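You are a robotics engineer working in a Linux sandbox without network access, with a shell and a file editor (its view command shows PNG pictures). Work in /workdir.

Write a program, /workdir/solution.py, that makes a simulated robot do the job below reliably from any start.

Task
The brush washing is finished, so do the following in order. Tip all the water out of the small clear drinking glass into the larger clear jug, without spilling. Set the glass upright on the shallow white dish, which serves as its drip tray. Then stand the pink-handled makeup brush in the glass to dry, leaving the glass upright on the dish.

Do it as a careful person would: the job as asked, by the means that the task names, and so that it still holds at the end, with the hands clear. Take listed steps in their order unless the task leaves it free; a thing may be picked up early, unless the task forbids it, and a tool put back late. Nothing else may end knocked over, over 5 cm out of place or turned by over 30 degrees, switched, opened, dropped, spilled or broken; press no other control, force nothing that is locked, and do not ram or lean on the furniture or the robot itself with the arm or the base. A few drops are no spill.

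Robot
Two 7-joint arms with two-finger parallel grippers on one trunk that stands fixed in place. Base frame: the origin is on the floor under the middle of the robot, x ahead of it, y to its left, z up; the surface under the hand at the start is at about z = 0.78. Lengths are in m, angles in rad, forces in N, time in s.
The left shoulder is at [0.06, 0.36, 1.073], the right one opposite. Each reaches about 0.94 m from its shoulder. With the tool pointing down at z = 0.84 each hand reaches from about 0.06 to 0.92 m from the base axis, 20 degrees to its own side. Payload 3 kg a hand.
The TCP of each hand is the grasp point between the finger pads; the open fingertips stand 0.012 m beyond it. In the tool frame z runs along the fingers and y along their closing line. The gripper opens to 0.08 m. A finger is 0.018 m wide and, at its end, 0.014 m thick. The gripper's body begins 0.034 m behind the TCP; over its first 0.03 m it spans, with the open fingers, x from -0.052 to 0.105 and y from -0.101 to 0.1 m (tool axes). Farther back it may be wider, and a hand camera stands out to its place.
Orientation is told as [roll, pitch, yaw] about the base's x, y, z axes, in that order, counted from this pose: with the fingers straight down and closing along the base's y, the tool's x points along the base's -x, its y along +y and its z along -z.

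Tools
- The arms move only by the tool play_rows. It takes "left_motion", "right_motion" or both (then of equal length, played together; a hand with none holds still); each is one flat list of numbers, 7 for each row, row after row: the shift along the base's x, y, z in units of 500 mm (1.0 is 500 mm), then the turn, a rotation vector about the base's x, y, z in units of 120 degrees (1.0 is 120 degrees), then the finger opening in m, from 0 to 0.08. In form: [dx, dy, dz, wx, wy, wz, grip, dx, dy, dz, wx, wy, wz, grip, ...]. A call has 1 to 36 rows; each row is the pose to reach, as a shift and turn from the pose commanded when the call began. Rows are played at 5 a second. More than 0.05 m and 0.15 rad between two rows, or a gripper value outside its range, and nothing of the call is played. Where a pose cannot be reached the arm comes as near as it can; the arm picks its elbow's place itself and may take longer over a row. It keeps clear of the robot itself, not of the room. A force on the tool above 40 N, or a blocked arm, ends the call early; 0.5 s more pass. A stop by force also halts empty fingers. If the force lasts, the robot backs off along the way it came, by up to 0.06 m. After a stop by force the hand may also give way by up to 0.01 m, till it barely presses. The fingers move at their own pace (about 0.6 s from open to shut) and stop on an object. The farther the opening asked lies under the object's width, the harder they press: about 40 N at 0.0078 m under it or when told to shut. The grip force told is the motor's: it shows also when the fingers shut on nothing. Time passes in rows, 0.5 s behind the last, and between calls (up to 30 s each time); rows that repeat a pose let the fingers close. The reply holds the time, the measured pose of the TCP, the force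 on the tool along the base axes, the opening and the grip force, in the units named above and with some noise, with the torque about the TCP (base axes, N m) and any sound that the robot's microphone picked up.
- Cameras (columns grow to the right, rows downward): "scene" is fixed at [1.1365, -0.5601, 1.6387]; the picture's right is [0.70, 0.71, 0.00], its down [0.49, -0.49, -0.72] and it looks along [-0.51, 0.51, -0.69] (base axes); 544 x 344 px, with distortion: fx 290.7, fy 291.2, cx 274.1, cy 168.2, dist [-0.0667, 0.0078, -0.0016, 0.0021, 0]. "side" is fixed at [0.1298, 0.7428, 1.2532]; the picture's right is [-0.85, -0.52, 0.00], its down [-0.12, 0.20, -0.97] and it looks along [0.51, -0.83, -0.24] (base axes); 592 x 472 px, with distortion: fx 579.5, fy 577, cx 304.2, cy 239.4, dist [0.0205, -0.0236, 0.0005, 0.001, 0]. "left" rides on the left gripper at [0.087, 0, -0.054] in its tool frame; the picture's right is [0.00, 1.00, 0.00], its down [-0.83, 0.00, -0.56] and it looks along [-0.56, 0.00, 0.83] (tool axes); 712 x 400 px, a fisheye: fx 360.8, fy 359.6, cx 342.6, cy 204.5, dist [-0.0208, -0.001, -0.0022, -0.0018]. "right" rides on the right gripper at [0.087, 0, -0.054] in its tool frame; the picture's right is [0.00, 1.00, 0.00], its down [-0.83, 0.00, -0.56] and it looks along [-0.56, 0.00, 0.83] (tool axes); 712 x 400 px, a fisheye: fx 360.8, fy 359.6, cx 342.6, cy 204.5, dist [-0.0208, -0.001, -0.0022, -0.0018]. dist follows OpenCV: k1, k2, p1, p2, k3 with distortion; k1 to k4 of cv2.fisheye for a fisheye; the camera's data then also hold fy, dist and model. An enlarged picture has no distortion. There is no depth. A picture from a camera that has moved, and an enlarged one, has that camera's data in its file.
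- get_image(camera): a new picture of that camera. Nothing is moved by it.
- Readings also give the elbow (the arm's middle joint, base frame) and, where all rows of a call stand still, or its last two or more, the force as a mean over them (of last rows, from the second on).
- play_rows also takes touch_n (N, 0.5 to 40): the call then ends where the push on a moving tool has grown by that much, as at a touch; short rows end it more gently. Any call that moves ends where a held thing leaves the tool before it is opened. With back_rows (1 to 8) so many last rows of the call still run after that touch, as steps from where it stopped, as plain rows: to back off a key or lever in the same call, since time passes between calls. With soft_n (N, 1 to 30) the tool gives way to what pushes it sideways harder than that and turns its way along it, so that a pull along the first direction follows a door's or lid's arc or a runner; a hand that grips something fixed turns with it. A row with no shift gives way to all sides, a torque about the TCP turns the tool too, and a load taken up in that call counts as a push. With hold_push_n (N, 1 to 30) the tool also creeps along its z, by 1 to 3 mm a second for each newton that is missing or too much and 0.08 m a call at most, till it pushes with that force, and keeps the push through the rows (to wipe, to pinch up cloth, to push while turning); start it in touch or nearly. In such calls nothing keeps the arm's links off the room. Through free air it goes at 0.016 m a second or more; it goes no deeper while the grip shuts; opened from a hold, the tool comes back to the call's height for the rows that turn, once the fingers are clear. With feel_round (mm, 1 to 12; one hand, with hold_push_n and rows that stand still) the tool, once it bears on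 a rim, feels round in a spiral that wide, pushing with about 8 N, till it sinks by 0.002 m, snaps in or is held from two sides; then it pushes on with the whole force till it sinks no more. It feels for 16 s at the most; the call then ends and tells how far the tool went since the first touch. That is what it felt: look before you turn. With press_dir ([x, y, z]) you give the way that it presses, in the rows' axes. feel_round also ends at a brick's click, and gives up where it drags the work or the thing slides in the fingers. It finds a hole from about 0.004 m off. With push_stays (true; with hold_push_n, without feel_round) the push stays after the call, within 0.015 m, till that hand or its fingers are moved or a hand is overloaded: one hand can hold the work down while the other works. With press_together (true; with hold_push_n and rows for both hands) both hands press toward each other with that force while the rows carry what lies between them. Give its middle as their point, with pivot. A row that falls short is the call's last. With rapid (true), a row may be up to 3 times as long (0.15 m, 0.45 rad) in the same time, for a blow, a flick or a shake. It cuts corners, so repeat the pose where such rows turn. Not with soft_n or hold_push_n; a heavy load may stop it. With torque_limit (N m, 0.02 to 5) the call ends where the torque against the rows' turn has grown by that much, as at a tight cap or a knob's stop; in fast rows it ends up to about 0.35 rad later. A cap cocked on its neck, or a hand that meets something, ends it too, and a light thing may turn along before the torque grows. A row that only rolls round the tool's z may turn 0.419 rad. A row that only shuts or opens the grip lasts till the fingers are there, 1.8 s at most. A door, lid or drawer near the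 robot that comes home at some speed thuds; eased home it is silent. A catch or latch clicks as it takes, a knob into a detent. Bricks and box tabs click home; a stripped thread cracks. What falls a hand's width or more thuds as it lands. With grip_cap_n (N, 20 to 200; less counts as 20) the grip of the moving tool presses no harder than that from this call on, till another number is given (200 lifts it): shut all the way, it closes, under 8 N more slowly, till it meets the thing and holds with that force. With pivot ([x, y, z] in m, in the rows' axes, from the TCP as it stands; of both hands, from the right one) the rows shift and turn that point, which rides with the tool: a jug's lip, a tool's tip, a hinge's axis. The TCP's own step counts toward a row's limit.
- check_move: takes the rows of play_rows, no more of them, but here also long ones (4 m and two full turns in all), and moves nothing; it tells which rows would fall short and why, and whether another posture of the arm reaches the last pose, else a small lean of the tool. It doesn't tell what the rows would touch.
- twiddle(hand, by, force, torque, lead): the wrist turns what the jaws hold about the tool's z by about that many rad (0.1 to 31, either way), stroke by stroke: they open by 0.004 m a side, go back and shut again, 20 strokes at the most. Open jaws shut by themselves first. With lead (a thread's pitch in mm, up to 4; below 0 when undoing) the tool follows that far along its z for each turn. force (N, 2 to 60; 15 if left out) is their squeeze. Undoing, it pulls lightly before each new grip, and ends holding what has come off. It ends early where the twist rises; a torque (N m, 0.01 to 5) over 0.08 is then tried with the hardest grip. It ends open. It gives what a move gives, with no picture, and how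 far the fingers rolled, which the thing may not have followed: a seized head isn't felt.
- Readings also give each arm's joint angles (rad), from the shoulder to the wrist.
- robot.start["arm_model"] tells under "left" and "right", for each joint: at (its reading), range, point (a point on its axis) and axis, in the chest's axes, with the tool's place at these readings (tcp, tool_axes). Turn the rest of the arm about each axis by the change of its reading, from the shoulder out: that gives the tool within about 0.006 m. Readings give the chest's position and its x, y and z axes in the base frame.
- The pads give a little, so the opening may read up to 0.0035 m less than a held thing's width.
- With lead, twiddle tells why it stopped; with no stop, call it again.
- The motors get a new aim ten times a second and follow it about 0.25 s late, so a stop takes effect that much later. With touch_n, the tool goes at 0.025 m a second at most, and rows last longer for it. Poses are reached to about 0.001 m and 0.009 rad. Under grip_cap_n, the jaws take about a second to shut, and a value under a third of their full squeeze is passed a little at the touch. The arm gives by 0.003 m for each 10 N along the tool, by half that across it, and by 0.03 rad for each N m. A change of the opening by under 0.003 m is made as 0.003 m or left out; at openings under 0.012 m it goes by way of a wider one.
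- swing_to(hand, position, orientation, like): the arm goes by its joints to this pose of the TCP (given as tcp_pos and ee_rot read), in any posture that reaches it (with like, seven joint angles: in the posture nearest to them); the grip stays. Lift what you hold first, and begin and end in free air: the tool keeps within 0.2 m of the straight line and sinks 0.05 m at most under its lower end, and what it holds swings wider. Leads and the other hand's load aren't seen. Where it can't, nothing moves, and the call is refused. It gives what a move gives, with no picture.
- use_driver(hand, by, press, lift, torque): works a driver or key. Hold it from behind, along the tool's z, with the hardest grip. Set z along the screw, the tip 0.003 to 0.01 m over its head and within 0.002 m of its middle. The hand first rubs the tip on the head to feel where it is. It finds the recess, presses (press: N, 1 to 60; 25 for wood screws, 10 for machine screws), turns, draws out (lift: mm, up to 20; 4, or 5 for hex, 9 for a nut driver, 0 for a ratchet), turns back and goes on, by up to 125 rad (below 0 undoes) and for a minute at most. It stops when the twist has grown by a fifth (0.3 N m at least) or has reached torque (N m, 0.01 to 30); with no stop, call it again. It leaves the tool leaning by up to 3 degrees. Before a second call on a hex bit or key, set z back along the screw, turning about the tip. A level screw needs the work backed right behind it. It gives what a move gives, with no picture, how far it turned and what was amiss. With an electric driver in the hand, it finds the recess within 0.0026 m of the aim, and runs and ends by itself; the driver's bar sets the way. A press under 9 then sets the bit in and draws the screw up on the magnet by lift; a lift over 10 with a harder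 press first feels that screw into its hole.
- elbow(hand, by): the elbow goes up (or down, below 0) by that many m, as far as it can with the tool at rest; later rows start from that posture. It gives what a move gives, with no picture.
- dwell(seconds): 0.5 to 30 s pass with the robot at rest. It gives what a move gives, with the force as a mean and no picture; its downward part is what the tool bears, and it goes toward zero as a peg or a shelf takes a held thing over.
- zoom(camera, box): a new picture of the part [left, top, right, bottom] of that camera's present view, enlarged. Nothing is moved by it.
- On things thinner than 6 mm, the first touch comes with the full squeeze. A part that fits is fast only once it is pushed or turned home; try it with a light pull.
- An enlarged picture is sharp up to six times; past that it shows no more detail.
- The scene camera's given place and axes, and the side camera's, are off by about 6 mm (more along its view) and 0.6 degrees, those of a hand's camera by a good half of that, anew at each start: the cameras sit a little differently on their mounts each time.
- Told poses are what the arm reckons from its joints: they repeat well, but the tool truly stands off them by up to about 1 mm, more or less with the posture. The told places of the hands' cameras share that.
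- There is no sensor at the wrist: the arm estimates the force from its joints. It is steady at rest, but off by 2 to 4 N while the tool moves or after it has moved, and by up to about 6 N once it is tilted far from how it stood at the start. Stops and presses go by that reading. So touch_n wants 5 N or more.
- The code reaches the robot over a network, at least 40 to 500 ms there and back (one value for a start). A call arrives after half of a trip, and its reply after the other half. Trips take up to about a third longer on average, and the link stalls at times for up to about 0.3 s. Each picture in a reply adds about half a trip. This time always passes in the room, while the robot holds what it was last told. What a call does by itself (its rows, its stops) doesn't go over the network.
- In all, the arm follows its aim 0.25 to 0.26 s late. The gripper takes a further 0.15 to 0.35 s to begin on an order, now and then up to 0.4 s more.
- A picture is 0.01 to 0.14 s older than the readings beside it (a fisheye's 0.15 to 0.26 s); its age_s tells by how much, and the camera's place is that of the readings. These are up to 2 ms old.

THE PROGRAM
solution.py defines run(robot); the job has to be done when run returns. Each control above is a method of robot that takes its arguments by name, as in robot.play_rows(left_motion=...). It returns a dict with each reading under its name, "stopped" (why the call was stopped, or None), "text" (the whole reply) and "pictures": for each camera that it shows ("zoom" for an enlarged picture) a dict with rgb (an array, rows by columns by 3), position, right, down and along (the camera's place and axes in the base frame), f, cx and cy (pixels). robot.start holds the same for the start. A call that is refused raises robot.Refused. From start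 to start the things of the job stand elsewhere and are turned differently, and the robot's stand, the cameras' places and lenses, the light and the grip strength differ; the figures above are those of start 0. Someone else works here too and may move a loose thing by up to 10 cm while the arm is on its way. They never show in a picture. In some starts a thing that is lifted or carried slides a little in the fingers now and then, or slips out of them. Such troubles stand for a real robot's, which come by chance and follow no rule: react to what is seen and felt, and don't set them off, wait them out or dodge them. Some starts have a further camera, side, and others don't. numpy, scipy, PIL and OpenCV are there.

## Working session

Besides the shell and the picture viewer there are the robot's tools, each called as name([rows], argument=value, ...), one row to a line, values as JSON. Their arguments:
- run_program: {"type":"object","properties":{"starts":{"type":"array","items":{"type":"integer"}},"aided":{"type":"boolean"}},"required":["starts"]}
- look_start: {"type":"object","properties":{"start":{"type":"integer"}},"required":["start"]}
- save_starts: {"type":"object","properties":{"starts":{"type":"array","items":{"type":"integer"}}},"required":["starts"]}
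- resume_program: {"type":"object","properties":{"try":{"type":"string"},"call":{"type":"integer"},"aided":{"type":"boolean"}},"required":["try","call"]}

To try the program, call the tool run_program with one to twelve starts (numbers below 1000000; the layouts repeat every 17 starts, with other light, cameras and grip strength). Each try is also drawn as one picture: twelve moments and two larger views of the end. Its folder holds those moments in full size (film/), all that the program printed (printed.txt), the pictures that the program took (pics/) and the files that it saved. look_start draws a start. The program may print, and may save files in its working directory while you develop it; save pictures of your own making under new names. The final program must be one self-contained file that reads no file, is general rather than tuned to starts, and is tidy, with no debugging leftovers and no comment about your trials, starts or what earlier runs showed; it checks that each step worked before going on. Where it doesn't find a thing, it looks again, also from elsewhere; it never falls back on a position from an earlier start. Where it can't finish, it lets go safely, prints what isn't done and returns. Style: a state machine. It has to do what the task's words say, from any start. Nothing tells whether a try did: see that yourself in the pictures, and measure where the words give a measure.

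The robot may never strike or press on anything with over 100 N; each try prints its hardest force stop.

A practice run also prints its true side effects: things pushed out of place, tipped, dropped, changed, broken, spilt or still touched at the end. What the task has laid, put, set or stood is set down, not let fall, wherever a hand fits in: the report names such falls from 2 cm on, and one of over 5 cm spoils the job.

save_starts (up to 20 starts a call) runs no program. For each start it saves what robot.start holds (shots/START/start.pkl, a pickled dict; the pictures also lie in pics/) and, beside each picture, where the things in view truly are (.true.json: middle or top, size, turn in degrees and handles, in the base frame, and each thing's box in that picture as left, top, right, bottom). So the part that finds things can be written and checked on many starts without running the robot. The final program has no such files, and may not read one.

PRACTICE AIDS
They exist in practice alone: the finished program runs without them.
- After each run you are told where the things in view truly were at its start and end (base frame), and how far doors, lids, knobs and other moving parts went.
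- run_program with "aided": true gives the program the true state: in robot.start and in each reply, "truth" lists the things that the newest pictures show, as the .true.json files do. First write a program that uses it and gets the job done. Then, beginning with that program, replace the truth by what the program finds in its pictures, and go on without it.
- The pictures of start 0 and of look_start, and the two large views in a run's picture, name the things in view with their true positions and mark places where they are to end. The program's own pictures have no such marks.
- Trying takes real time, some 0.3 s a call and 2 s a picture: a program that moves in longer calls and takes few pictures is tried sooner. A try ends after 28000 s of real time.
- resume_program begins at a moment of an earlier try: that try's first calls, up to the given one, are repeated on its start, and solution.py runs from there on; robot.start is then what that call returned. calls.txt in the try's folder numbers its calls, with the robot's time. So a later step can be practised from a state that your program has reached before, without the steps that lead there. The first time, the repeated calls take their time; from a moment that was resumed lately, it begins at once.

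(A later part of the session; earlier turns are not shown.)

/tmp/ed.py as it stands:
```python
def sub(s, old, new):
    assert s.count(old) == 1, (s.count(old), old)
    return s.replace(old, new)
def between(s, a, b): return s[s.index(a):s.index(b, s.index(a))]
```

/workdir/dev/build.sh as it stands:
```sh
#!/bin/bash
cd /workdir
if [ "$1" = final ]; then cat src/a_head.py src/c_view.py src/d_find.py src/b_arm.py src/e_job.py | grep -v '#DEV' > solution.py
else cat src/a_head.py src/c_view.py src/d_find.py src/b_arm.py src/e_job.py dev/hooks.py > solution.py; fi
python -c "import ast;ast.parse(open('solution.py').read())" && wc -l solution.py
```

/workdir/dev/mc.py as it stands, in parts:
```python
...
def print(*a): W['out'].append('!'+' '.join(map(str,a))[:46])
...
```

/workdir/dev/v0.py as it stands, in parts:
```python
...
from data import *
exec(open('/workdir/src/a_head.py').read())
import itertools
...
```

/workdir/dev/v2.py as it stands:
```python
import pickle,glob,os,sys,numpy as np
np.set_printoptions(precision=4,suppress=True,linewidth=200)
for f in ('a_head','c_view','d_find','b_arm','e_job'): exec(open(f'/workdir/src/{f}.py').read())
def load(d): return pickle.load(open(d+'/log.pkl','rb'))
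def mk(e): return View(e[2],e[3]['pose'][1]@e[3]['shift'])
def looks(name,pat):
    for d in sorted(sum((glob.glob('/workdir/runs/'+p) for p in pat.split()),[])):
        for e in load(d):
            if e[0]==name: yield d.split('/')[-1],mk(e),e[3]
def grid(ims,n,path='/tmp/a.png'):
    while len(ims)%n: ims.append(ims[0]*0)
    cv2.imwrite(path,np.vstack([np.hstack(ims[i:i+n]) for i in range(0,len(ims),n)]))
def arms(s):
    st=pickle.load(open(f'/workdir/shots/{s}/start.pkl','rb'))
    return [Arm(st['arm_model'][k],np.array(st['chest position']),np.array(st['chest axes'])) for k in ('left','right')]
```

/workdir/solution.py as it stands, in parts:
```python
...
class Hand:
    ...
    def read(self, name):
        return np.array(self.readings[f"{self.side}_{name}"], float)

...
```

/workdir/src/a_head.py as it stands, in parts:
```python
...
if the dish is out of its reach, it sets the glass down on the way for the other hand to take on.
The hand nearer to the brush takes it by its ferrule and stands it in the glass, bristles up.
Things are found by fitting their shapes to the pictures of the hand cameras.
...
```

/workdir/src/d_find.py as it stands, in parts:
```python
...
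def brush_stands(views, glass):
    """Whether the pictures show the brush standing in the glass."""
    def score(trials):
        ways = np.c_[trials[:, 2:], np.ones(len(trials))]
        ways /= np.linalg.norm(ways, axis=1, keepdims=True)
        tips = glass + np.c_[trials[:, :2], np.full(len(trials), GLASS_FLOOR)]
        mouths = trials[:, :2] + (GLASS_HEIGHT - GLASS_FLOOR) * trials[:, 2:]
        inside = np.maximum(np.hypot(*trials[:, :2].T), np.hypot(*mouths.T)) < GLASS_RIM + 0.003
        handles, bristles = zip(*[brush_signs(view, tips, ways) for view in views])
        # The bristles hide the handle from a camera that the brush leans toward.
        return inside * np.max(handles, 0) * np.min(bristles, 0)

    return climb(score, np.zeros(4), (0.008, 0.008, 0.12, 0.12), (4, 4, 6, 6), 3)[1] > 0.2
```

```bash
cd /workdir && sed -i 's/(4, 4, 6, 6), 3)\[1\] > 0.2$/(4, 4, 6, 6), 3)[1] > 0.25/' src/d_find.py && grep -n "> 0.25" src/d_find.py; cat dev/tbuild.py dev/trouble.py; ls shots; cat dev/mc.py
```

```text
225:    return climb(score, np.zeros(4), (0.008, 0.008, 0.12, 0.12), (4, 4, 6, 6), 3)[1] > 0.25
import sys,pickle,subprocess
plan=eval(sys.argv[1]); subprocess.run('dev/build.sh')
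P={round(pickle.load(open(f'shots/{s}/start.pkl','rb'))['left_tcp_pos'][0],3):k for s,k in plan.items()}
assert len(P)==len(plan)
open('solution.py','a').write(f'\n_PLAN={P!r}\n'+open('dev/trouble.py').read())

_KIND = set(); _DONE = set()
def _once(k):
    if k in _KIND and k not in _DONE: _DONE.add(k); _say('TROUBLE', k); return True
def _before(name, f):
    old = getattr(Job, name)
    def new(self): f(self); return old(self)
    setattr(Job, name, new)
def _shift(j, name, d):
    j.places[name] = j.places[name] + np.r_[d, 0]
    if name == 'jug' and j.scene.handle is not None: j.scene.handle = j.scene.handle + np.r_[d, 0]
_before('take_glass', lambda j: _once('glass') and _shift(j, 'glass', (-.06, .075)))
_before('pour', lambda j: _once('jug') and _shift(j, 'jug', (-.05, .08)))
_before('set_glass', lambda j: _once('dish') and _shift(j, 'dish', (.05, -.08)) or _once('nodish') and j.places.pop('dish') is not None and (_ for _ in ()).throw(Setback('test')))
def _b(j):
    if _once('brush'): _shift(j, 'brush', (-.06, -.07)); j.scene.brush_way = Rotation.from_rotvec(UP * .7).apply(j.scene.brush_way)
_before('take_brush', _b)
_rise = Hand.rise
def _drop(h, height):
    if h.hold and h.hold.radius < .03 and _once('drop'):
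        h.glide(raised(h.pose, .07)); h.fingers(.048); h.fingers(0); raise Setback('the held thing left the tool')
    _rise(h, height)
Hand.rise = _drop
_lower = Hand.lower
def _off(h, goal, past, force):
    if h.hold.radius > .03 and _once('off'):
        goal = goal[0] + [0, .105, -.008], goal[1]; h.glide(raised(goal, .05))
    _lower(h, goal, past, force)
Hand.lower = _off
_interp = np.interp
_run = run
def run(robot):
    _KIND.update(_PLAN.get(round(robot.start['left_tcp_pos'][0], 3), '').split())
    if 'skew' in _KIND: np.interp = lambda x, a, b: b[1] if a[0] == .74 else _interp(x, a, b)
    _run(robot)
def _p(j):
    if _once('pass'): j.setbacks[State.SET_GLASS] = 3
_before('set_glass', _p)

_confirm = Scene.confirm
def _lost(sc, view, *names, **k):
    st = _where(); _count['c', st] += 1
    if st == 'set_glass' and _count['c', st] == 2 and _once('lostdish'): del sc.places['dish']; raise Setback('test: dish lost')
    if st == 'check' and _once('lostcheck'): raise Setback('test: check')
    if st == 'set_glass' and len(names) == 2 and _once('lostset'): raise Setback('test: set')
    if st == 'stand_brush' and _count['c', st] == 3 and _once('lostglass'): del sc.places['glass']; raise Setback('test: glass lost')
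    _confirm(sc, view, *names, **k)
Scene.confirm = _lost

_before('survey', lambda j: _once('all') and j.setbacks.update([State.END]))
0
1
10
1009
11
12
13
14
15
16
17
18
19
2
20
21
22
23
24
25
26
27
28
29
3
30
31
32
33
4
43
5
50026
6
7
8
9
"""Kinematics-only stand-in: exercises the planning of the job on jittered layouts."""
exec(open('/workdir/dev/v2.py').read().replace("exec(open(f'/workdir/src/{f}.py').read())","exec(''.join(l for l in open(f'/workdir/src/{f}.py') if '#DEV' not in l or 'report' in l))"))
import json,time
def layout(s):
    T={}; clutter=[]
    for f in glob.glob(f'/workdir/shots/{s}/pics/*.true.json'):
        t=json.load(open(f)); t=t if isinstance(t,list) else t['things']
        for x in t:
            n=x['name']; c=np.array(x.get('centre',[0,0,0]))
            if n=='rinse glass': T['glass']=at(c,TABLE)
            elif n=='water jug': T['jyaw']=rad(x['yaw']); T['jug']=at(c,TABLE)-.0135*heading(T['jyaw'])
            elif n=='trinket dish': T['dish']=at(c,TABLE)
            elif n=='makeup brush' and not (abs(x['yaw']-176)<1 and c[1]>-.15): T['byaw']=rad(x['yaw']); T['brush']=at(c,TABLE+BRUSH_LEVEL)-.0385*heading(T['byaw'])
            elif n in('lipstick','nail polish','makeup brush'): clutter.append(c[:2])
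    f=f'/tmp/clut{s}.npy'
    if not os.path.exists(f):
        d=(glob.glob(f'/workdir/runs/007_start{s}')+glob.glob(f'/workdir/runs/012_start{s}')+glob.glob(f'/workdir/runs/013_start{s}'))[0]
        c=_clutter([View(e[2],0) for e in load(d)[:2]],min(T[k][0] for k in THINGS))
        np.save(f,c[[min(apart(x,T['brush']+a*heading(T['byaw'])) for a in np.linspace(-.04,.11,6))>.04 and apart(x,T['dish'])>.075 and (x[0]>.4) for x in c]])
    T['clutter']=np.load(f); return T
_clutter=find_clutter
class Fake:
    class Refused(Exception): pass
    def __init__(s,n,T):
        s.start=pickle.load(open(f'/workdir/shots/{n}/start.pkl','rb')); s.T=T; s.A=dict(zip(('left','right'),arms(n)))
        s.q={k:np.array(s.start[k+'_joint angles']) for k in s.A}; s.g={k:.08 for k in s.A}; s.t=0; s.start.update(s.reply()); s.min=(1,'')
    def reply(s):
        r={'stopped':None,'time':s.t}
        for k,a in s.A.items():
            p,A=a.pose(s.q[k]); w=s.g[k] or (.072 if k==W['job'].glass_hand.side else .019)
            r.update({k+'_tcp_pos':p,k+'_ee_rot':Rotation.from_matrix(A@FINGERS_DOWN).as_euler('xyz'),k+'_joint angles':s.q[k],k+'_grip_width':w,k+'_grip_force':0 if s.g[k] else 30})
        return r
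    gh='left'
    def play_rows(s,left_motion=None,right_motion=None,touch_n=None,**k):
        k='left' if left_motion else 'right'; rows=np.reshape(left_motion or right_motion,(-1,7)); a=s.A[k]; p,A=a.pose(s.q[k]); last=np.zeros(7)
        for r in rows:
            d=r-last; last=r
            if np.linalg.norm(d[:3])*.5>.05 or np.linalg.norm(d[3:6])*rad(120)>.16: raise s.Refused('long row')
            s.q[k]=a.solve(s.q[k],(p+.5*r[:3])[None],(Rotation.from_rotvec(r[3:6]*rad(120)).as_matrix()@A)[None],3)[0][0]; s.g[k]=r[6]; s.t+=.2
        s.t+=.5; return s.reply()
    def swing_to(s,hand,like,**k): s.q[hand]=np.array(like); s.t+=2; return s.reply()
    def dwell(s,seconds): s.t+=seconds; return s.reply()
W={}
Hand.look=lambda h:None
Scene.strike=lambda *a:None
def _find(sc,v,name,around,reach):
    T=W['T']
    if name=='brush': return Sighting(2,T['brush'],unit(heading(T['byaw'])+BRUSH_SLOPE*UP))
    if name=='glass' and sc.poured: return Sighting(2,sc.places.get('glass',W.get('spot',T['dish'])))
    return Sighting(2,T[name])
Scene.find=_find
find_handle=lambda v,j:j+JUG_HANDLE*heading(W['T']['jyaw']) if W['T'].get('handle',1) else None
find_clutter=lambda *a:W['T']['clutter']
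find_held_glass=find_held_brush=lambda v,t,h,*a:h
water_tint=lambda *a:0
brush_stands=lambda *a:True
_choose=Planner.choose
def choose(s,options,from_here):
    t=time.time(); r=_choose(s,options,from_here); f=sys._getframe(1)
    while f.f_code.co_name in('plan','go_to','weigh'): f=f.f_back
    if f.f_code.co_name not in('survey','watch','step_aside'):
        rep=getattr(s,'report',[9,9,9,9]); W['out'].append(f"{f.f_code.co_name[:7]}:{np.degrees(r.label).round().astype(int) if isinstance(r.label,float) else r.label and (r.label[0][:2].round(2).tolist(),round(np.degrees(r.label[1])))} c{rep[0]:.1f} r{rep[1]*1e3:.0f} s{rep[2]:.2f} {time.time()-t:.1f}s"); W['room']=min(W['room'],r.room)
    if isinstance(r.label,tuple): W['spot']=r.label[0]
    return r
Planner.choose=choose
_print=print
def print(*a): W['out'].append('!'+' '.join(map(str,a))[:46])
def trial(n,T):
    W.update(T=T,out=[],room=1); r=Fake(n,T); W['job']=Job(r); W.pop('spot',0); W['job'].setbacks.update([State.SET_GLASS]*3*('PASS' in os.environ)); W['job'].run(); return W['out'][-1].startswith('!Done'),W['out'][:-1],r.t
def jitter(T,rng,amount):
    while True:
        U=dict(T,jyaw=rng.uniform(-np.pi,np.pi),byaw=rng.uniform(-np.pi,np.pi),handle=rng.random()<.8)
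        for k in THINGS: U[k]=T[k]+np.r_[rng.uniform(-amount,amount,2),0]
        h=U['jug']+JUG_HANDLE*heading(U['jyaw']); bp=[U['brush']+s*heading(U['byaw']) for s in(-.048,0,.06,.125)]
        edge=np.sort(T['clutter'][:,0])[8]-.03
        if min(apart(U['glass'],U['jug']),apart(U['dish'],U['jug']))<.175 or min(apart(h,U['glass']),apart(h,U['dish']))<.1: continue
        if min(apart(p,U['dish']) for p in bp)<.085 or max(p[0] for p in bp)>edge+.01 or min(p[0] for p in bp)<edge-.28 or apart(U['dish'],U['brush']+.0385*heading(U['byaw']))<.14: continue
        if min(apart(U[k],c) for c in T['clutter'] for k in('glass','jug','dish'))<.08 or min(U[k][0] for k in THINGS)<edge-.25: continue
        if edge>.7 and rng.random()<.25:
            dx=rng.uniform(.05,.25); U.update({k:U[k]-[dx,0,0] for k in THINGS},clutter=U['clutter']-[dx,0])
        return U
if __name__=='__main__':
    seed=int(sys.argv[1]); amount=float(sys.argv[2]); N=eval(sys.argv[3]); rng=np.random.default_rng(seed); bad=0
    for n in N:
        T=layout(n%17); T=jitter(T,rng,amount) if amount else T
        ok,out,t=trial(n%17,T); bad+=not ok
        if not amount or not ok or any(o[0]=='!' for o in out) or W['room']<.004:
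            _print(n,ok,f't{t:.0f}',' | '.join(dict.fromkeys(o.rsplit(' ',1)[0] if amount else o for o in out)),flush=True)
            if amount: _print('     ',{k:np.round(T[k][:2],3).tolist() for k in THINGS},np.degrees([T['jyaw'],T['byaw']]).round(),T['handle'])
    _print('bad',bad,'of',len(N))
```

```bash
cd /workdir && export OMP_NUM_THREADS=1 OPENBLAS_NUM_THREADS=1 && sed -i 's/_rise = Hand.rise/_rise = Hand.lift/; s/^Hand.rise = _drop/Hand.lift = _drop/' dev/trouble.py && (timeout 500 python dev/mc.py 11 0.04 "range(34)" > /tmp/mc1.txt 2>&1 &) ; python dev/tbuild.py "{13:'pass', 4:'off', 2:'drop glass', 7:'jug dish brush', 16:'pass lostset', 5:'skew lostcheck'}"
```

```text
1485 solution.py
```

run_program(starts=[13,4,2,7,16,5], aided=true)

```text
start 13: the program ran to its end; ended at 166 s after 82 calls; force stops 0; side effects: none; picture: runs/057_start13/film.png
truly, at the start (base frame, m): rinse glass middle [0.741, 0.261, 0.828], turned -5.0 degrees; water jug middle [0.594, 0.079, 0.852], turned -154.0 degrees; trinket dish middle [0.651, -0.114, 0.792], turned 96.0 degrees; makeup brush middle [0.738, -0.273, 0.796], turned 5.0 degrees
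truly, at the end (base frame, m): rinse glass middle [0.655, -0.114, 0.836], turned 54.0 degrees; water jug middle [0.594, 0.079, 0.852], turned -154.0 degrees; trinket dish middle [0.654, -0.114, 0.792], turned 98.0 degrees; makeup brush middle [0.666, -0.107, 0.87], turned 56.0 degrees; polish cap middle [0.83, 0.07, 0.821], turned 90.0 degrees; lipstick cap middle [0.84, 0.23, 0.83], turned 90.0 degrees; nail polish middle [0.83, 0.07, 0.805], turned 90.0 degrees; lipstick cap middle [0.89, 0.15, 0.83], turned 90.0 degrees; lipstick middle [0.84, 0.23, 0.814], turned 90.0 degrees; lipstick middle [0.89, 0.15, 0.814], turned 90.0 degrees; polish cap middle [0.92, 0.05, 0.821], turned 110.0 degrees
truly, parts that move: right table drawer slides from 0 (shut) to 330 (open) mm: 0 at the start, 0 to 0 on the way, 0 at the end; middle table drawer slides from 0 (shut) to 330 (open) mm: 0 at the start, 0 to 0 on the way, 0 at the end; powder compact lid turns from 0 (shut) to 115 (open) degrees: -0 at the start, -0 to -0 on the way, -0 at the end; soap pump slides from 0 (shut) to 13 (open) mm: -0 at the start, -0 to -0 on the way, -0 at the end
PASS_GLASS: there is no free place for the glass
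Done: the water is in the jug, the glass on the dish and the brush in the glass.

start 4: the program ran to its end; ended at 240 s after 123 calls; force stops 0; side effects: none; picture: runs/057_start4/film.png
truly, at the start (base frame, m): rinse glass middle [0.717, 0.464, 0.828], turned -1.0 degrees; water jug middle [0.594, 0.087, 0.852], turned -25.0 degrees; trinket dish middle [0.603, -0.199, 0.792], turned -62.0 degrees; makeup brush middle [0.594, -0.442, 0.796], turned -91.0 degrees
truly, at the end (base frame, m): rinse glass middle [0.605, -0.198, 0.836], turned 5.0 degrees; water jug middle [0.594, 0.087, 0.852], turned -25.0 degrees; trinket dish middle [0.605, -0.198, 0.792], turned -61.0 degrees; makeup brush middle [0.618, -0.196, 0.87], turned 2.0 degrees; polish cap middle [0.83, 0.12, 0.821], turned 90.0 degrees; nail polish middle [0.83, 0.12, 0.805], turned 90.0 degrees
truly, parts that move: left table drawer slides from 0 (shut) to 330 (open) mm: 0 at the start, 0 to 0 on the way, 0 at the end; glass cleaner trigger turns from 0 (shut) to 20 (open) degrees: -0 at the start, -0 to -0 on the way, -0 at the end; middle table drawer slides from 0 (shut) to 330 (open) mm: 0 at the start, 0 to 0 on the way, 0 at the end; powder compact lid turns from 0 (shut) to 115 (open) degrees: -0 at the start, -0 to -0 on the way, -0 at the end; right table drawer slides from 0 (shut) to 330 (open) mm: 0 at the start, 0 to 0 on the way, 0 at the end; soap pump slides from 0 (shut) to 13 (open) mm: -0 at the start, -0 to -0 on the way, -0 at the end
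SET_GLASS: the glass is not where it was seen
TAKE_GLASS: the glass is not where it was seen
Done: the water is in the jug, the glass on the dish and the brush in the glass.

start 2: the program ran to its end; ended at 204 s after 104 calls; force stops 0; side effects: none; picture: runs/057_start2/film.png
truly, at the start (base frame, m): rinse glass middle [0.564, 0.358, 0.828], turned -140.0 degrees; water jug middle [0.667, 0.08, 0.852], turned -46.0 degrees; trinket dish middle [0.586, -0.179, 0.792], turned -53.0 degrees; makeup brush middle [0.755, -0.307, 0.796], turned 89.0 degrees
truly, at the end (base frame, m): rinse glass middle [0.587, -0.177, 0.836], turned -100.0 degrees; water jug middle [0.667, 0.08, 0.852], turned -46.0 degrees; trinket dish middle [0.587, -0.178, 0.792], turned -54.0 degrees; makeup brush middle [0.595, -0.164, 0.869], turned 37.0 degrees; polish cap middle [0.83, 0.07, 0.821], turned 90.0 degrees; nail polish middle [0.83, 0.07, 0.805], turned 90.0 degrees
truly, parts that move: left table drawer slides from 0 (shut) to 330 (open) mm: 0 at the start, 0 to 0 on the way, 0 at the end; middle table drawer slides from 0 (shut) to 330 (open) mm: 0 at the start, 0 to 0 on the way, 0 at the end; powder compact lid turns from 0 (shut) to 115 (open) degrees: -0 at the start, -0 to -0 on the way, -0 at the end; soap pump slides from 0 (shut) to 13 (open) mm: -0 at the start, -0 to -0 on the way, -0 at the end; right table drawer slides from 0 (shut) to 330 (open) mm: 0 at the start, 0 to 0 on the way, 0 at the end
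TAKE_GLASS: the glass is not where it was seen
TAKE_BRUSH: the held thing left the tool
The right hand has lost its load.
Done: the water is in the jug, the glass on the dish and the brush in the glass.

start 7: the program ran to its end; ended at 175 s after 89 calls; force stops 0; side effects: none; picture: runs/057_start7/film.png
truly, at the start (base frame, m): rinse glass middle [0.564, 0.322, 0.828], turned 110.0 degrees; water jug middle [0.677, -0.007, 0.852], turned -27.0 degrees; trinket dish middle [0.665, -0.246, 0.792], turned -170.0 degrees; makeup brush middle [0.702, -0.561, 0.796], turned -25.0 degrees
truly, at the end (base frame, m): rinse glass middle [0.667, -0.245, 0.836], turned 151.0 degrees; water jug middle [0.677, -0.007, 0.852], turned -26.0 degrees; trinket dish middle [0.667, -0.246, 0.792], turned -169.0 degrees; makeup brush middle [0.677, -0.238, 0.87], turned 44.0 degrees; polish cap middle [0.83, 0.02, 0.821], turned 90.0 degrees; nail polish middle [0.83, 0.02, 0.805], turned 90.0 degrees; lipstick cap middle [0.89, 0.1, 0.83], turned 90.0 degrees; lipstick cap middle [0.84, 0.18, 0.83], turned 90.0 degrees; polish cap middle [0.92, 0.0, 0.821], turned 110.0 degrees; right table drawer middle [0.719, -0.63, 0.671], slid to 0.0 (shut 0.0, open 0.33); makeup brush middle [0.89, -0.13, 0.796], turned 176.0 degrees; lipstick middle [0.89, 0.1, 0.814], turned 90.0 degrees; lipstick middle [0.84, 0.18, 0.814], turned 90.0 degrees; nail polish middle [0.92, 0.0, 0.805], turned 110.0 degrees
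truly, parts that move: right table drawer slides from 0 (shut) to 330 (open) mm: 0 at the start, 0 to 0 on the way, 0 at the end; left table drawer slides from 0 (shut) to 330 (open) mm: 0 at the start, 0 to 0 on the way, 0 at the end; middle table drawer slides from 0 (shut) to 330 (open) mm: 0 at the start, 0 to 0 on the way, 0 at the end; powder compact lid turns from 0 (shut) to 115 (open) degrees: -0 at the start, -0 to -0 on the way, -0 at the end; iron heat dial turns from 0 (shut) to 270 (open) degrees: 0 at the start, 0 to 0 on the way, 0 at the end
POUR: the jug is not to be seen
SET_GLASS: the dish is not where it was seen
TAKE_BRUSH: the brush is not where it was seen
Done: the water is in the jug, the glass on the dish and the brush in the glass.

start 16: the program ran to its end; ended at 176 s after 90 calls; force stops 0; side effects: none; picture: runs/057_start16/film.png
truly, at the start (base frame, m): rinse glass middle [0.735, 0.447, 0.828], turned 145.0 degrees; water jug middle [0.725, 0.046, 0.852], turned 66.0 degrees; trinket dish middle [0.646, -0.181, 0.792], turned 103.0 degrees; makeup brush middle [0.676, -0.448, 0.796], turned 75.0 degrees
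truly, at the end (base frame, m): rinse glass middle [0.647, -0.18, 0.836], turned 175.0 degrees; water jug middle [0.725, 0.046, 0.852], turned 66.0 degrees; trinket dish middle [0.646, -0.181, 0.792], turned 103.0 degrees; makeup brush middle [0.66, -0.18, 0.87], turned 30.0 degrees; polish cap middle [0.88, 0.07, 0.821], turned 90.0 degrees; nail polish middle [0.88, 0.07, 0.805], turned 90.0 degrees; right table drawer middle [0.769, -0.58, 0.671], slid to 0.0 (shut 0.0, open 0.33); lipstick cap middle [0.89, 0.23, 0.83], turned 90.0 degrees
truly, parts that move: left table drawer slides from 0 (shut) to 330 (open) mm: 0 at the start, 0 to 0 on the way, 0 at the end; glass cleaner trigger turns from 0 (shut) to 20 (open) degrees: -0 at the start, -0 to -0 on the way, -0 at the end; powder compact lid turns from 0 (shut) to 115 (open) degrees: -0 at the start, -0 to -0 on the way, -0 at the end; middle table drawer slides from 0 (shut) to 330 (open) mm: 0 at the start, 0 to 0 on the way, 0 at the end; right table drawer slides from 0 (shut) to 330 (open) mm: 0 at the start, 0 to 0 on the way, 0 at the end
PASS_GLASS: there is no free place for the glass
SET_GLASS: test: set
Done: the water is in the jug, the glass on the dish and the brush in the glass.

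start 5: the program ran to its end; ended at 169 s after 93 calls; force stops 0; side effects: none; picture: runs/057_start5/film.png
truly, at the start (base frame, m): rinse glass middle [0.764, 0.375, 0.828], turned 67.0 degrees; water jug middle [0.635, 0.077, 0.852], turned -128.0 degrees; trinket dish middle [0.598, -0.138, 0.792], turned 88.0 degrees; makeup brush middle [0.653, -0.279, 0.796], turned 179.0 degrees
truly, at the end (base frame, m): rinse glass middle [0.598, -0.136, 0.836], turned 97.0 degrees; water jug middle [0.635, 0.077, 0.852], turned -128.0 degrees; trinket dish middle [0.598, -0.137, 0.792], turned 86.0 degrees; makeup brush middle [0.609, -0.128, 0.87], turned 61.0 degrees; polish cap middle [0.83, 0.12, 0.821], turned 90.0 degrees; nail polish middle [0.83, 0.12, 0.805], turned 90.0 degrees
truly, parts that move: glass cleaner trigger turns from 0 (shut) to 20 (open) degrees: -0 at the start, -0 to -0 on the way, -0 at the end; middle table drawer slides from 0 (shut) to 330 (open) mm: 0 at the start, 0 to 0 on the way, 0 at the end; powder compact lid turns from 0 (shut) to 115 (open) degrees: -0 at the start, -0 to -0 on the way, -0 at the end; right table drawer slides from 0 (shut) to 330 (open) mm: 0 at the start, 0 to 0 on the way, 0 at the end
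CHECK: test: check
Done: the water is in the jug, the glass on the dish and the brush in the glass.
```

```bash
cd /workdir && export OMP_NUM_THREADS=1 OPENBLAS_NUM_THREADS=1; cat /tmp/mc1.txt; pgrep -f mc.py; grep -n "held\|feel\|tint" runs/057_start13/dbg.txt; python - <<'E'
import re
for l in open('/workdir/runs/057_start13/dbg.txt'):
    if l.startswith('LOOK set_glass') or 'plan' in l: print(l[:200].rstrip())
E
```

```text
13 True t115 take_gl:-40 c0.8 r36 s0.30 | pour:-130 c0.2 r55 s0.42 | set_gla:10 c2.6 r-3 s0.89 | take_br:90 c1.5 r24 s0.33 | stand_b:55 c0.7 r65 s0.61
      {'jug': [0.578, 0.112], 'dish': [0.655, -0.077], 'glass': [0.716, 0.263], 'brush': [0.686, -0.265]} [-125.   42.] True
bad 0 of 34
54:   feel left 0.0012 F [-5.   1.8  3.5] 
56:   held [-1.6  1.   4.6] [-2.4  1.   2.1] [ 1.6 18.6] err [-3.1 -0.1  2.2] tilt -1.5 true 0
59:   held [ 1.3 -0.1  1.6] [ 1.  -0.1  0.6] [ 0.6 17.6] err [ 0.2 -0.1  0.3] tilt -0.4 true 0
65:   held [ 0.2  0.8 -3.2] [1.5 0.8 1.2] [-2.8 14.9] err [ 2. -0. -1.] tilt 42.7 true 40
68:   water_tint 0.07058963179588318
70:   held [0.1 0.1 0.9] [-0.3  0.1 -0.7] [ 1.  15.9] err [ 1.9  1.  -0.5] tilt 41.8 true 40
71:   water_tint 0.0078005194664001465
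89:   held [-2.8 -0.9  3.8] [-4.1 -0.9 -0.5] [ 2.7 18.6] err [-1.9  0.2  1.5] tilt 16.4 true 18
95:   held [ 1.9  0.  -4.7] [3.5 0.  0.6] [-3.3 15.3] err [ 1.4 -0.6 -0.7] tilt 4.6 true 3
99:   feel left 0.0004 F [-2.3 -0.7  3. ] 
100:   feel left 0.0095 F [-2.7  1.2  4.4] stopped in row 11 (left hand): the force on the tool changed by as much as was asked; the commanded 
121:   feel left 0.0003 F [ 1.5  2.1 -0.3] 
133:   held [-2.3  0.   0.5] [-2.3  0.   0.5] [ 0.  -5.2] 
141:   held [-1.1  0.  -0.8] [-1.4  0.   2.4] [-1.1 -6.2] 
148:   feel left 0.0011 F [ 1.  -2.5 -3.3] 
149:   feel left 0.0005 F [ 2.  -2.1 -2.7] 
   plan None [ 0.2435 -0.2149  0.0025  1.897   0.0429  1.6289  0.2447] [0.0321 0.2077 1.1399 0.3263] 0
   plan None [ 0.2435 -0.2149  0.0025  1.897   0.0429  1.6289  0.2447] [0.0321 0.2077 1.1399 0.3263] 0
   plan None [ 0.2431 -0.2149  0.0031  1.8971  0.0431  1.6288  0.2451] [0.0292 0.224  1.1398 0.3264] 0
   plan None [ 0.2431 -0.2149  0.0031  1.8971  0.0431  1.6288  0.2451] [0.0292 0.224  1.1398 0.3264] 0
   plan None [ 0.3704 -0.7134  0.0006  2.3111  0.064   1.7065  0.3742] [0.0647 0.1413 0.7257 0.2929] 0
   plan None [ 0.3704 -0.7134  0.0006  2.3111  0.064   1.7065  0.3742] [0.0647 0.1413 0.7257 0.2929] 0
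   plan None [ 0.3705 -0.7132  0.0008  2.3111  0.0642  1.7064  0.3747] [0.0651 0.1414 0.7258 0.293 ] 0
   plan None [ 0.3705 -0.7132  0.0008  2.3111  0.0642  1.7064  0.3747] [0.0651 0.1414 0.7258 0.293 ] 0
   plan None [0.5652 0.2346 0.0084 1.3546 0.0932 1.699  0.5788] [0.1188 0.1131 0.9046 0.2882] 0
   plan None [0.5652 0.2346 0.0084 1.3546 0.0932 1.699  0.5788] [0.1188 0.1131 0.9046 0.2882] 0
   plan 80.0 [-0.3777  0.1976  0.0627  2.1199  1.2099  1.4277  0.8267] [0.1772 0.2396 0.917  0.2937] 0
   plan -40.0 [ 0.4829  0.0753 -0.4952  2.2332  1.5716  0.5867  1.1439] [0.6363 0.055  0.4312 0.1296] 30
   plan -125.0 [ 0.262  0.286 -0.229  2.058  2.087  0.759  0.761] [0.4005 0.0555 0.2239 0.1708] 0
   plan 80.0 [-0.3692  0.1975  0.0537  2.1198  1.2111  1.429   0.8262] [0.0091 0.2396 0.9171 0.2937] 0
LOOK set_glass_R1 t 81.2 [ 0.6107 -0.3503  1.0398] w 0.08 F [-2.  -2.1 -4.9] q [-0.368  0.195  0.054  2.122  1.21   1.424  0.831]
   plan 80.0 [-0.3713  0.1968  0.0522  2.1205  1.209   1.4317  0.8252] [0.0089 0.2401 0.9163 0.2938] 0
LOOK set_glass_R2 t 83.8 [ 0.6093 -0.3522  1.0396] w 0.08 F [-2.2 -2.4 -4.4] q [-0.374  0.195  0.052  2.124  1.213  1.433  0.822]
   plan 20.0 [ 0.9573  0.4634  0.0239  1.6673 -1.1339  1.0848 -1.1992] [0.606  0.0385 0.7712 0.1153] 31
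LOOK set_glass_L1 t 89.6 [ 0.5575 -0.1498  1.04  ] w 0.0694 F [-2.3 -0.9  1.2] q [ 0.946  0.466  0.038  1.663 -1.138  1.093 -1.199]
LOOK set_glass_L2 t 92.6 [ 0.6446 -0.1165  0.8721] w 0.0694 F [-1.7 -0.1  3.5] q [ 0.96   0.862 -0.117  1.515 -1.497  1.023 -0.834]
LOOK set_glass_R3 t 92.6 [ 0.6093 -0.3522  1.0396] w 0.08 F [-2.  -1.3 -4.9] q [-0.374  0.195  0.052  2.124  1.213  1.433  0.822]
LOOK set_glass_R4 t 104.4 [ 0.6093 -0.3522  1.0395] w 0.08 F [-1.7 -1.4 -4.8] q [-0.372  0.195  0.052  2.124  1.213  1.433  0.822]
   plan -80.0 [ 0.3693  0.0585 -0.0185  1.89    0.3139  1.0533 -1.1825] [0.172  0.2055 1.1469 0.3106] 0
   plan 80.0 [ 0.1141  0.4722  0.0163  1.6996 -0.0231  0.7958 -3.0746] [2.1114 0.0123 0.5732 0.1597] 95
   plan -80.0 [ 0.3693  0.0585 -0.0185  1.89    0.3139  1.0533 -1.1825] [0.0055 0.1964 1.1469 0.3106] 0
   plan 53.0 [ 0.1941 -0.0302 -0.0075  2.3844  2.1519  0.9186  0.6391] [0.4726 0.0552 0.5011 0.2429] 33
   plan -80.0 [ 0.37    0.0525 -0.0265  1.897   0.3154  1.0545 -1.1904] [0.007  0.2055 1.1398 0.3112] 0
   plan 80.0 [-0.4688  0.2858  0.018   2.0591  1.3217  1.7142  0.7699] [0.1533 0.268  0.9778 0.2799] 0
```

```bash
cd /workdir && cat > /tmp/e2.py <<'E'
exec(open('/tmp/ed.py').read())
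p='/workdir/src/a_head.py'; s=open(p).read()
s=sub(s,'''The hand nearer to the brush takes''','''A glass that slides in the fingers before it is emptied is set back and taken anew.
The hand nearer to the brush takes''')
open(p,'w').write(s)
E
python /tmp/e2.py && dev/build.sh final && awk 'length>120' solution.py; python -m pyflakes solution.py 2>&1 | head; python - <<'E'
import ast,re,collections
s=open('/workdir/solution.py').read()
names=set()
for n in ast.walk(ast.parse(s)):
    if isinstance(n,(ast.FunctionDef,ast.ClassDef)): names.add(n.name)
    if isinstance(n,ast.Name) and isinstance(n.ctx,ast.Store): names.add(n.id)
    if isinstance(n,ast.Attribute) and isinstance(n.ctx,ast.Store): names.add(n.attr)
print([n for n in names if len(re.findall(r'\b'+n+r'\b',s))<2])
E
grep -n "DEV\|open(\|pickle\|truth" solution.py; md5sum solution.py; cp solution.py /tmp/final_v2.py
```

```text
1428 solution.py
python3.13: No module named pyflakes
['lay_brush_back', 'set_glass_back', 'recover', 'stand_brush', 'give_up', 'survey', 'take_glass', 'set_glass', 'take_brush', 'pass_glass']
0e619ac5607ca7af6f1f56b0d99df1b5  solution.py
```

run_program(starts=[340,341,342,343,344,345,346,347,348])

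```text
start 340: the program ran to its end; ended at 184 s after 78 calls; force stops 0; side effects: none; picture: runs/058_start340/film.png
truly, at the start (base frame, m): rinse glass middle [0.704, 0.265, 0.828], turned 93.0 degrees; water jug middle [0.696, 0.081, 0.852], turned 10.0 degrees; trinket dish middle [0.578, -0.171, 0.792], turned 33.0 degrees; makeup brush middle [0.692, -0.426, 0.796], turned -162.0 degrees
truly, at the end (base frame, m): rinse glass middle [0.579, -0.171, 0.836], turned 133.0 degrees; water jug middle [0.696, 0.081, 0.852], turned 10.0 degrees; trinket dish middle [0.578, -0.171, 0.792], turned 33.0 degrees; makeup brush middle [0.591, -0.177, 0.87], turned -8.0 degrees; polish cap middle [0.83, 0.12, 0.821], turned 90.0 degrees; nail polish middle [0.83, 0.12, 0.805], turned 90.0 degrees
truly, parts that move: right table drawer slides from 0 (shut) to 330 (open) mm: 0 at the start, 0 to 0 on the way, 0 at the end; middle table drawer slides from 0 (shut) to 330 (open) mm: 0 at the start, 0 to 0 on the way, 0 at the end; powder compact lid turns from 0 (shut) to 115 (open) degrees: -0 at the start, -0 to -0 on the way, -0 at the end; iron heat dial turns from 0 (shut) to 270 (open) degrees: 0 at the start, 0 to 0 on the way, 0 at the end
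Done: the water is in the jug, the glass on the dish and the brush in the glass.

start 341: the program ran to its end; ended at 143 s after 73 calls; force stops 0; side effects: none; picture: runs/058_start341/film.png
truly, at the start (base frame, m): rinse glass middle [0.732, 0.442, 0.828], turned -150.0 degrees; water jug middle [0.723, 0.052, 0.852], turned 18.0 degrees; trinket dish middle [0.629, -0.16, 0.792], turned -65.0 degrees; makeup brush middle [0.806, -0.235, 0.796], turned 63.0 degrees
truly, at the end (base frame, m): rinse glass middle [0.63, -0.16, 0.836], turned -128.0 degrees; water jug middle [0.723, 0.052, 0.852], turned 18.0 degrees; trinket dish middle [0.63, -0.16, 0.792], turned -64.0 degrees; makeup brush middle [0.639, -0.152, 0.87], turned 52.0 degrees; polish cap middle [0.88, 0.07, 0.821], turned 90.0 degrees; nail polish middle [0.88, 0.07, 0.805], turned 90.0 degrees
truly, parts that move: left table drawer slides from 0 (shut) to 330 (open) mm: 0 at the start, 0 to 0 on the way, 0 at the end; glass cleaner trigger turns from 0 (shut) to 20 (open) degrees: -0 at the start, -0 to -0 on the way, -0 at the end; powder compact lid turns from 0 (shut) to 115 (open) degrees: -0 at the start, -0 to -0 on the way, -0 at the end; middle table drawer slides from 0 (shut) to 330 (open) mm: 0 at the start, 0 to 0 on the way, 0 at the end; soap pump slides from 0 (shut) to 13 (open) mm: -0 at the start, -0 to -0 on the way, -0 at the end; right table drawer slides from 0 (shut) to 330 (open) mm: 0 at the start, 0 to 0 on the way, 0 at the end
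Done: the water is in the jug, the glass on the dish and the brush in the glass.

start 342: the program ran to its end; ended at 145 s after 75 calls; force stops 0; side effects: none; picture: runs/058_start342/film.png
truly, at the start (base frame, m): rinse glass middle [0.564, 0.358, 0.828], turned -140.0 degrees; water jug middle [0.667, 0.08, 0.852], turned -46.0 degrees; trinket dish middle [0.586, -0.179, 0.792], turned -53.0 degrees; makeup brush middle [0.755, -0.307, 0.796], turned 89.0 degrees
truly, at the end (base frame, m): rinse glass middle [0.589, -0.178, 0.836], turned -100.0 degrees; water jug middle [0.667, 0.08, 0.852], turned -46.0 degrees; trinket dish middle [0.588, -0.178, 0.792], turned -55.0 degrees; makeup brush middle [0.598, -0.17, 0.87], turned 45.0 degrees; polish cap middle [0.83, 0.07, 0.821], turned 90.0 degrees; nail polish middle [0.83, 0.07, 0.805], turned 90.0 degrees
truly, parts that move: left table drawer slides from 0 (shut) to 330 (open) mm: 0 at the start, 0 to 0 on the way, 0 at the end; middle table drawer slides from 0 (shut) to 330 (open) mm: 0 at the start, 0 to 0 on the way, 0 at the end; powder compact lid turns from 0 (shut) to 115 (open) degrees: -0 at the start, -0 to -0 on the way, -0 at the end; soap pump slides from 0 (shut) to 13 (open) mm: -0 at the start, -0 to -0 on the way, -0 at the end; right table drawer slides from 0 (shut) to 330 (open) mm: 0 at the start, 0 to 0 on the way, 0 at the end
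Done: the water is in the jug, the glass on the dish and the brush in the glass.

start 343: the program ran to its end; ended at 167 s after 72 calls; force stops 0; side effects: none; picture: runs/058_start343/film.png
truly, at the start (base frame, m): rinse glass middle [0.651, 0.284, 0.828], turned -88.0 degrees; water jug middle [0.631, 0.095, 0.852], turned 137.0 degrees; trinket dish middle [0.592, -0.11, 0.792], turned -153.0 degrees; makeup brush middle [0.62, -0.355, 0.796], turned 16.0 degrees
truly, at the end (base frame, m): rinse glass middle [0.594, -0.111, 0.836], turned -47.0 degrees; water jug middle [0.631, 0.095, 0.852], turned 137.0 degrees; trinket dish middle [0.594, -0.111, 0.792], turned -152.0 degrees; makeup brush middle [0.607, -0.116, 0.87], turned -4.0 degrees; polish cap middle [0.83, 0.07, 0.821], turned 90.0 degrees; lipstick cap middle [0.84, 0.23, 0.83], turned 90.0 degrees; nail polish middle [0.83, 0.07, 0.805], turned 90.0 degrees; lipstick middle [0.84, 0.23, 0.814], turned 90.0 degrees; lipstick cap middle [0.89, 0.15, 0.83], turned 90.0 degrees
truly, parts that move: middle table drawer slides from 0 (shut) to 330 (open) mm: 0 at the start, 0 to 0 on the way, 0 at the end; left table drawer slides from 0 (shut) to 330 (open) mm: 0 at the start, 0 to 0 on the way, 0 at the end; powder compact lid turns from 0 (shut) to 115 (open) degrees: -0 at the start, -0 to -0 on the way, -0 at the end; right table drawer slides from 0 (shut) to 330 (open) mm: 0 at the start, 0 to 0 on the way, 0 at the end
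Done: the water is in the jug, the glass on the dish and the brush in the glass.

start 344: the program ran to its end; ended at 147 s after 71 calls; force stops 0; side effects: none; picture: runs/058_start344/film.png
truly, at the start (base frame, m): rinse glass middle [0.717, 0.464, 0.828], turned -1.0 degrees; water jug middle [0.594, 0.087, 0.852], turned -26.0 degrees; trinket dish middle [0.603, -0.199, 0.792], turned -62.0 degrees; makeup brush middle [0.594, -0.442, 0.796], turned -91.0 degrees
truly, at the end (base frame, m): rinse glass middle [0.609, -0.2, 0.836], turned 26.0 degrees; water jug middle [0.594, 0.087, 0.852], turned -26.0 degrees; trinket dish middle [0.609, -0.201, 0.792], turned -62.0 degrees; makeup brush middle [0.621, -0.205, 0.87], turned -7.0 degrees; polish cap middle [0.83, 0.12, 0.821], turned 90.0 degrees; nail polish middle [0.83, 0.12, 0.805], turned 90.0 degrees; makeup brush middle [0.89, -0.03, 0.796], turned 176.0 degrees
truly, parts that move: left table drawer slides from 0 (shut) to 330 (open) mm: 0 at the start, 0 to 0 on the way, 0 at the end; glass cleaner trigger turns from 0 (shut) to 20 (open) degrees: -0 at the start, -0 to -0 on the way, -0 at the end; middle table drawer slides from 0 (shut) to 330 (open) mm: 0 at the start, 0 to 0 on the way, 0 at the end; powder compact lid turns from 0 (shut) to 115 (open) degrees: -0 at the start, -0 to -0 on the way, -0 at the end; right table drawer slides from 0 (shut) to 330 (open) mm: 0 at the start, 0 to 0 on the way, 0 at the end
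Done: the water is in the jug, the glass on the dish and the brush in the glass.

start 345: the program ran to its end; ended at 153 s after 71 calls; force stops 0; side effects: none; picture: runs/058_start345/film.png
truly, at the start (base frame, m): rinse glass middle [0.764, 0.375, 0.828], turned 66.0 degrees; water jug middle [0.635, 0.077, 0.852], turned -128.0 degrees; trinket dish middle [0.598, -0.138, 0.792], turned 88.0 degrees; makeup brush middle [0.653, -0.279, 0.796], turned 179.0 degrees
truly, at the end (base frame, m): rinse glass middle [0.601, -0.136, 0.836], turned 105.0 degrees; water jug middle [0.635, 0.077, 0.852], turned -128.0 degrees; trinket dish middle [0.601, -0.136, 0.792], turned 86.0 degrees; makeup brush middle [0.609, -0.127, 0.871], turned 45.0 degrees; polish cap middle [0.83, 0.12, 0.821], turned 90.0 degrees; nail polish middle [0.83, 0.12, 0.805], turned 90.0 degrees
truly, parts that move: glass cleaner trigger turns from 0 (shut) to 20 (open) degrees: -0 at the start, -0 to -0 on the way, -0 at the end; left table drawer slides from 0 (shut) to 330 (open) mm: 0 at the start, 0 to 0 on the way, 0 at the end; powder compact lid turns from 0 (shut) to 115 (open) degrees: -0 at the start, -0 to -0 on the way, -0 at the end; middle table drawer slides from 0 (shut) to 330 (open) mm: 0 at the start, 0 to 0 on the way, 0 at the end; right table drawer slides from 0 (shut) to 330 (open) mm: 0 at the start, 0 to 0 on the way, 0 at the end
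Done: the water is in the jug, the glass on the dish and the brush in the glass.

start 346: the program ran to its end; ended at 144 s after 73 calls; force stops 0; side effects: none; picture: runs/058_start346/film.png
truly, at the start (base frame, m): rinse glass middle [0.681, 0.251, 0.828], turned -141.0 degrees; water jug middle [0.699, 0.022, 0.852], turned 146.0 degrees; trinket dish middle [0.633, -0.175, 0.792], turned -31.0 degrees; makeup brush middle [0.632, -0.35, 0.796], turned -83.0 degrees
truly, at the end (base frame, m): rinse glass middle [0.635, -0.175, 0.836], turned -121.0 degrees; water jug middle [0.699, 0.022, 0.852], turned 146.0 degrees; trinket dish middle [0.634, -0.175, 0.792], turned -31.0 degrees; makeup brush middle [0.647, -0.181, 0.87], turned -9.0 degrees; polish cap middle [0.88, 0.07, 0.821], turned 90.0 degrees; nail polish middle [0.88, 0.07, 0.805], turned 90.0 degrees
truly, parts that move: middle table drawer slides from 0 (shut) to 330 (open) mm: 0 at the start, 0 to 0 on the way, 0 at the end; powder compact lid turns from 0 (shut) to 115 (open) degrees: -0 at the start, -0 to -0 on the way, -0 at the end; right table drawer slides from 0 (shut) to 330 (open) mm: 0 at the start, 0 to 0 on the way, 0 at the end
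Done: the water is in the jug, the glass on the dish and the brush in the glass.

start 347: the program ran to its end; ended at 213 s after 90 calls; force stops 0; side effects: none; picture: runs/058_start347/film.png
truly, at the start (base frame, m): rinse glass middle [0.564, 0.322, 0.828], turned 110.0 degrees; water jug middle [0.677, -0.006, 0.852], turned -26.0 degrees; trinket dish middle [0.665, -0.246, 0.792], turned -170.0 degrees; makeup brush middle [0.702, -0.561, 0.796], turned -25.0 degrees
truly, at the end (base frame, m): rinse glass middle [0.665, -0.244, 0.836], turned 139.0 degrees; water jug middle [0.677, -0.006, 0.852], turned -26.0 degrees; trinket dish middle [0.665, -0.244, 0.792], turned -170.0 degrees; makeup brush middle [0.677, -0.238, 0.871], turned 46.0 degrees; polish cap middle [0.83, 0.02, 0.821], turned 90.0 degrees; nail polish middle [0.83, 0.02, 0.805], turned 90.0 degrees; lipstick cap middle [0.89, 0.1, 0.83], turned 90.0 degrees; lipstick cap middle [0.84, 0.18, 0.83], turned 90.0 degrees; polish cap middle [0.92, 0.0, 0.821], turned 110.0 degrees; right table drawer middle [0.719, -0.63, 0.671], slid to 0.0 (shut 0.0, open 0.33); makeup brush middle [0.89, -0.13, 0.796], turned 176.0 degrees; lipstick middle [0.89, 0.1, 0.814], turned 90.0 degrees; lipstick middle [0.84, 0.18, 0.814], turned 90.0 degrees; nail polish middle [0.92, 0.0, 0.805], turned 110.0 degrees
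truly, parts that move: right table drawer slides from 0 (shut) to 330 (open) mm: 0 at the start, 0 to 0 on the way, 0 at the end; left table drawer slides from 0 (shut) to 330 (open) mm: 0 at the start, 0 to 0 on the way, 0 at the end; middle table drawer slides from 0 (shut) to 330 (open) mm: 0 at the start, 0 to 0 on the way, 0 at the end; powder compact lid turns from 0 (shut) to 115 (open) degrees: -0 at the start, -0 to -0 on the way, -0 at the end; iron heat dial turns from 0 (shut) to 270 (open) degrees: 0 at the start, 0 to 0 on the way, 0 at the end
TAKE_GLASS: the glass has slid in the fingers
Done: the water is in the jug, the glass on the dish and the brush in the glass.

start 348: the program ran to its end; ended at 166 s after 73 calls; force stops 0; side effects: none; picture: runs/058_start348/film.png
truly, at the start (base frame, m): rinse glass middle [0.647, 0.291, 0.828], turned 128.0 degrees; water jug middle [0.596, 0.015, 0.852], turned 91.0 degrees; trinket dish middle [0.721, -0.238, 0.792], turned 179.0 degrees; makeup brush middle [0.64, -0.407, 0.796], turned -59.0 degrees
truly, at the end (base frame, m): rinse glass middle [0.721, -0.238, 0.836], turned 180.0 degrees; water jug middle [0.596, 0.015, 0.852], turned 91.0 degrees; trinket dish middle [0.721, -0.238, 0.792], turned 178.0 degrees; makeup brush middle [0.731, -0.23, 0.87], turned 34.0 degrees; polish cap middle [0.83, 0.02, 0.821], turned 90.0 degrees; nail polish middle [0.83, 0.02, 0.805], turned 90.0 degrees; polish cap middle [0.92, 0.0, 0.821], turned 110.0 degrees; lipstick cap middle [0.89, 0.1, 0.83], turned 90.0 degrees; lipstick cap middle [0.84, 0.18, 0.83], turned 90.0 degrees; makeup brush middle [0.89, -0.13, 0.796], turned 176.0 degrees; lipstick middle [0.89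, 0.1, 0.814], turned 90.0 degrees; nail polish middle [0.92, 0.0, 0.805], turned 110.0 degrees; lipstick middle [0.84, 0.18, 0.814], turned 90.0 degrees; cotton neckerchief middle [0.97, -0.59, 0.793], its own corners [[1.111, -0.726, 0.793], [1.107, -0.46, 0.793], [0.834, -0.463, 0.793], [0.841, -0.726, 0.793]], 98% lying open; right table drawer middle [0.719, -0.63, 0.671], slid to 0.0 (shut 0.0, open 0.33); wool pressing mat middle [0.97, -0.595, 0.786], turned 90.0 degrees
truly, parts that move: left table drawer slides from 0 (shut) to 330 (open) mm: 0 at the start, 0 to 0 on the way, 0 at the end; middle table drawer slides from 0 (shut) to 330 (open) mm: 0 at the start, 0 to 0 on the way, 0 at the end; soap pump slides from 0 (shut) to 13 (open) mm: -0 at the start, -0 to -0 on the way, -0 at the end; right table drawer slides from 0 (shut) to 330 (open) mm: 0 at the start, 0 to 0 on the way, 0 at the end
Done: the water is in the jug, the glass on the dish and the brush in the glass.
```

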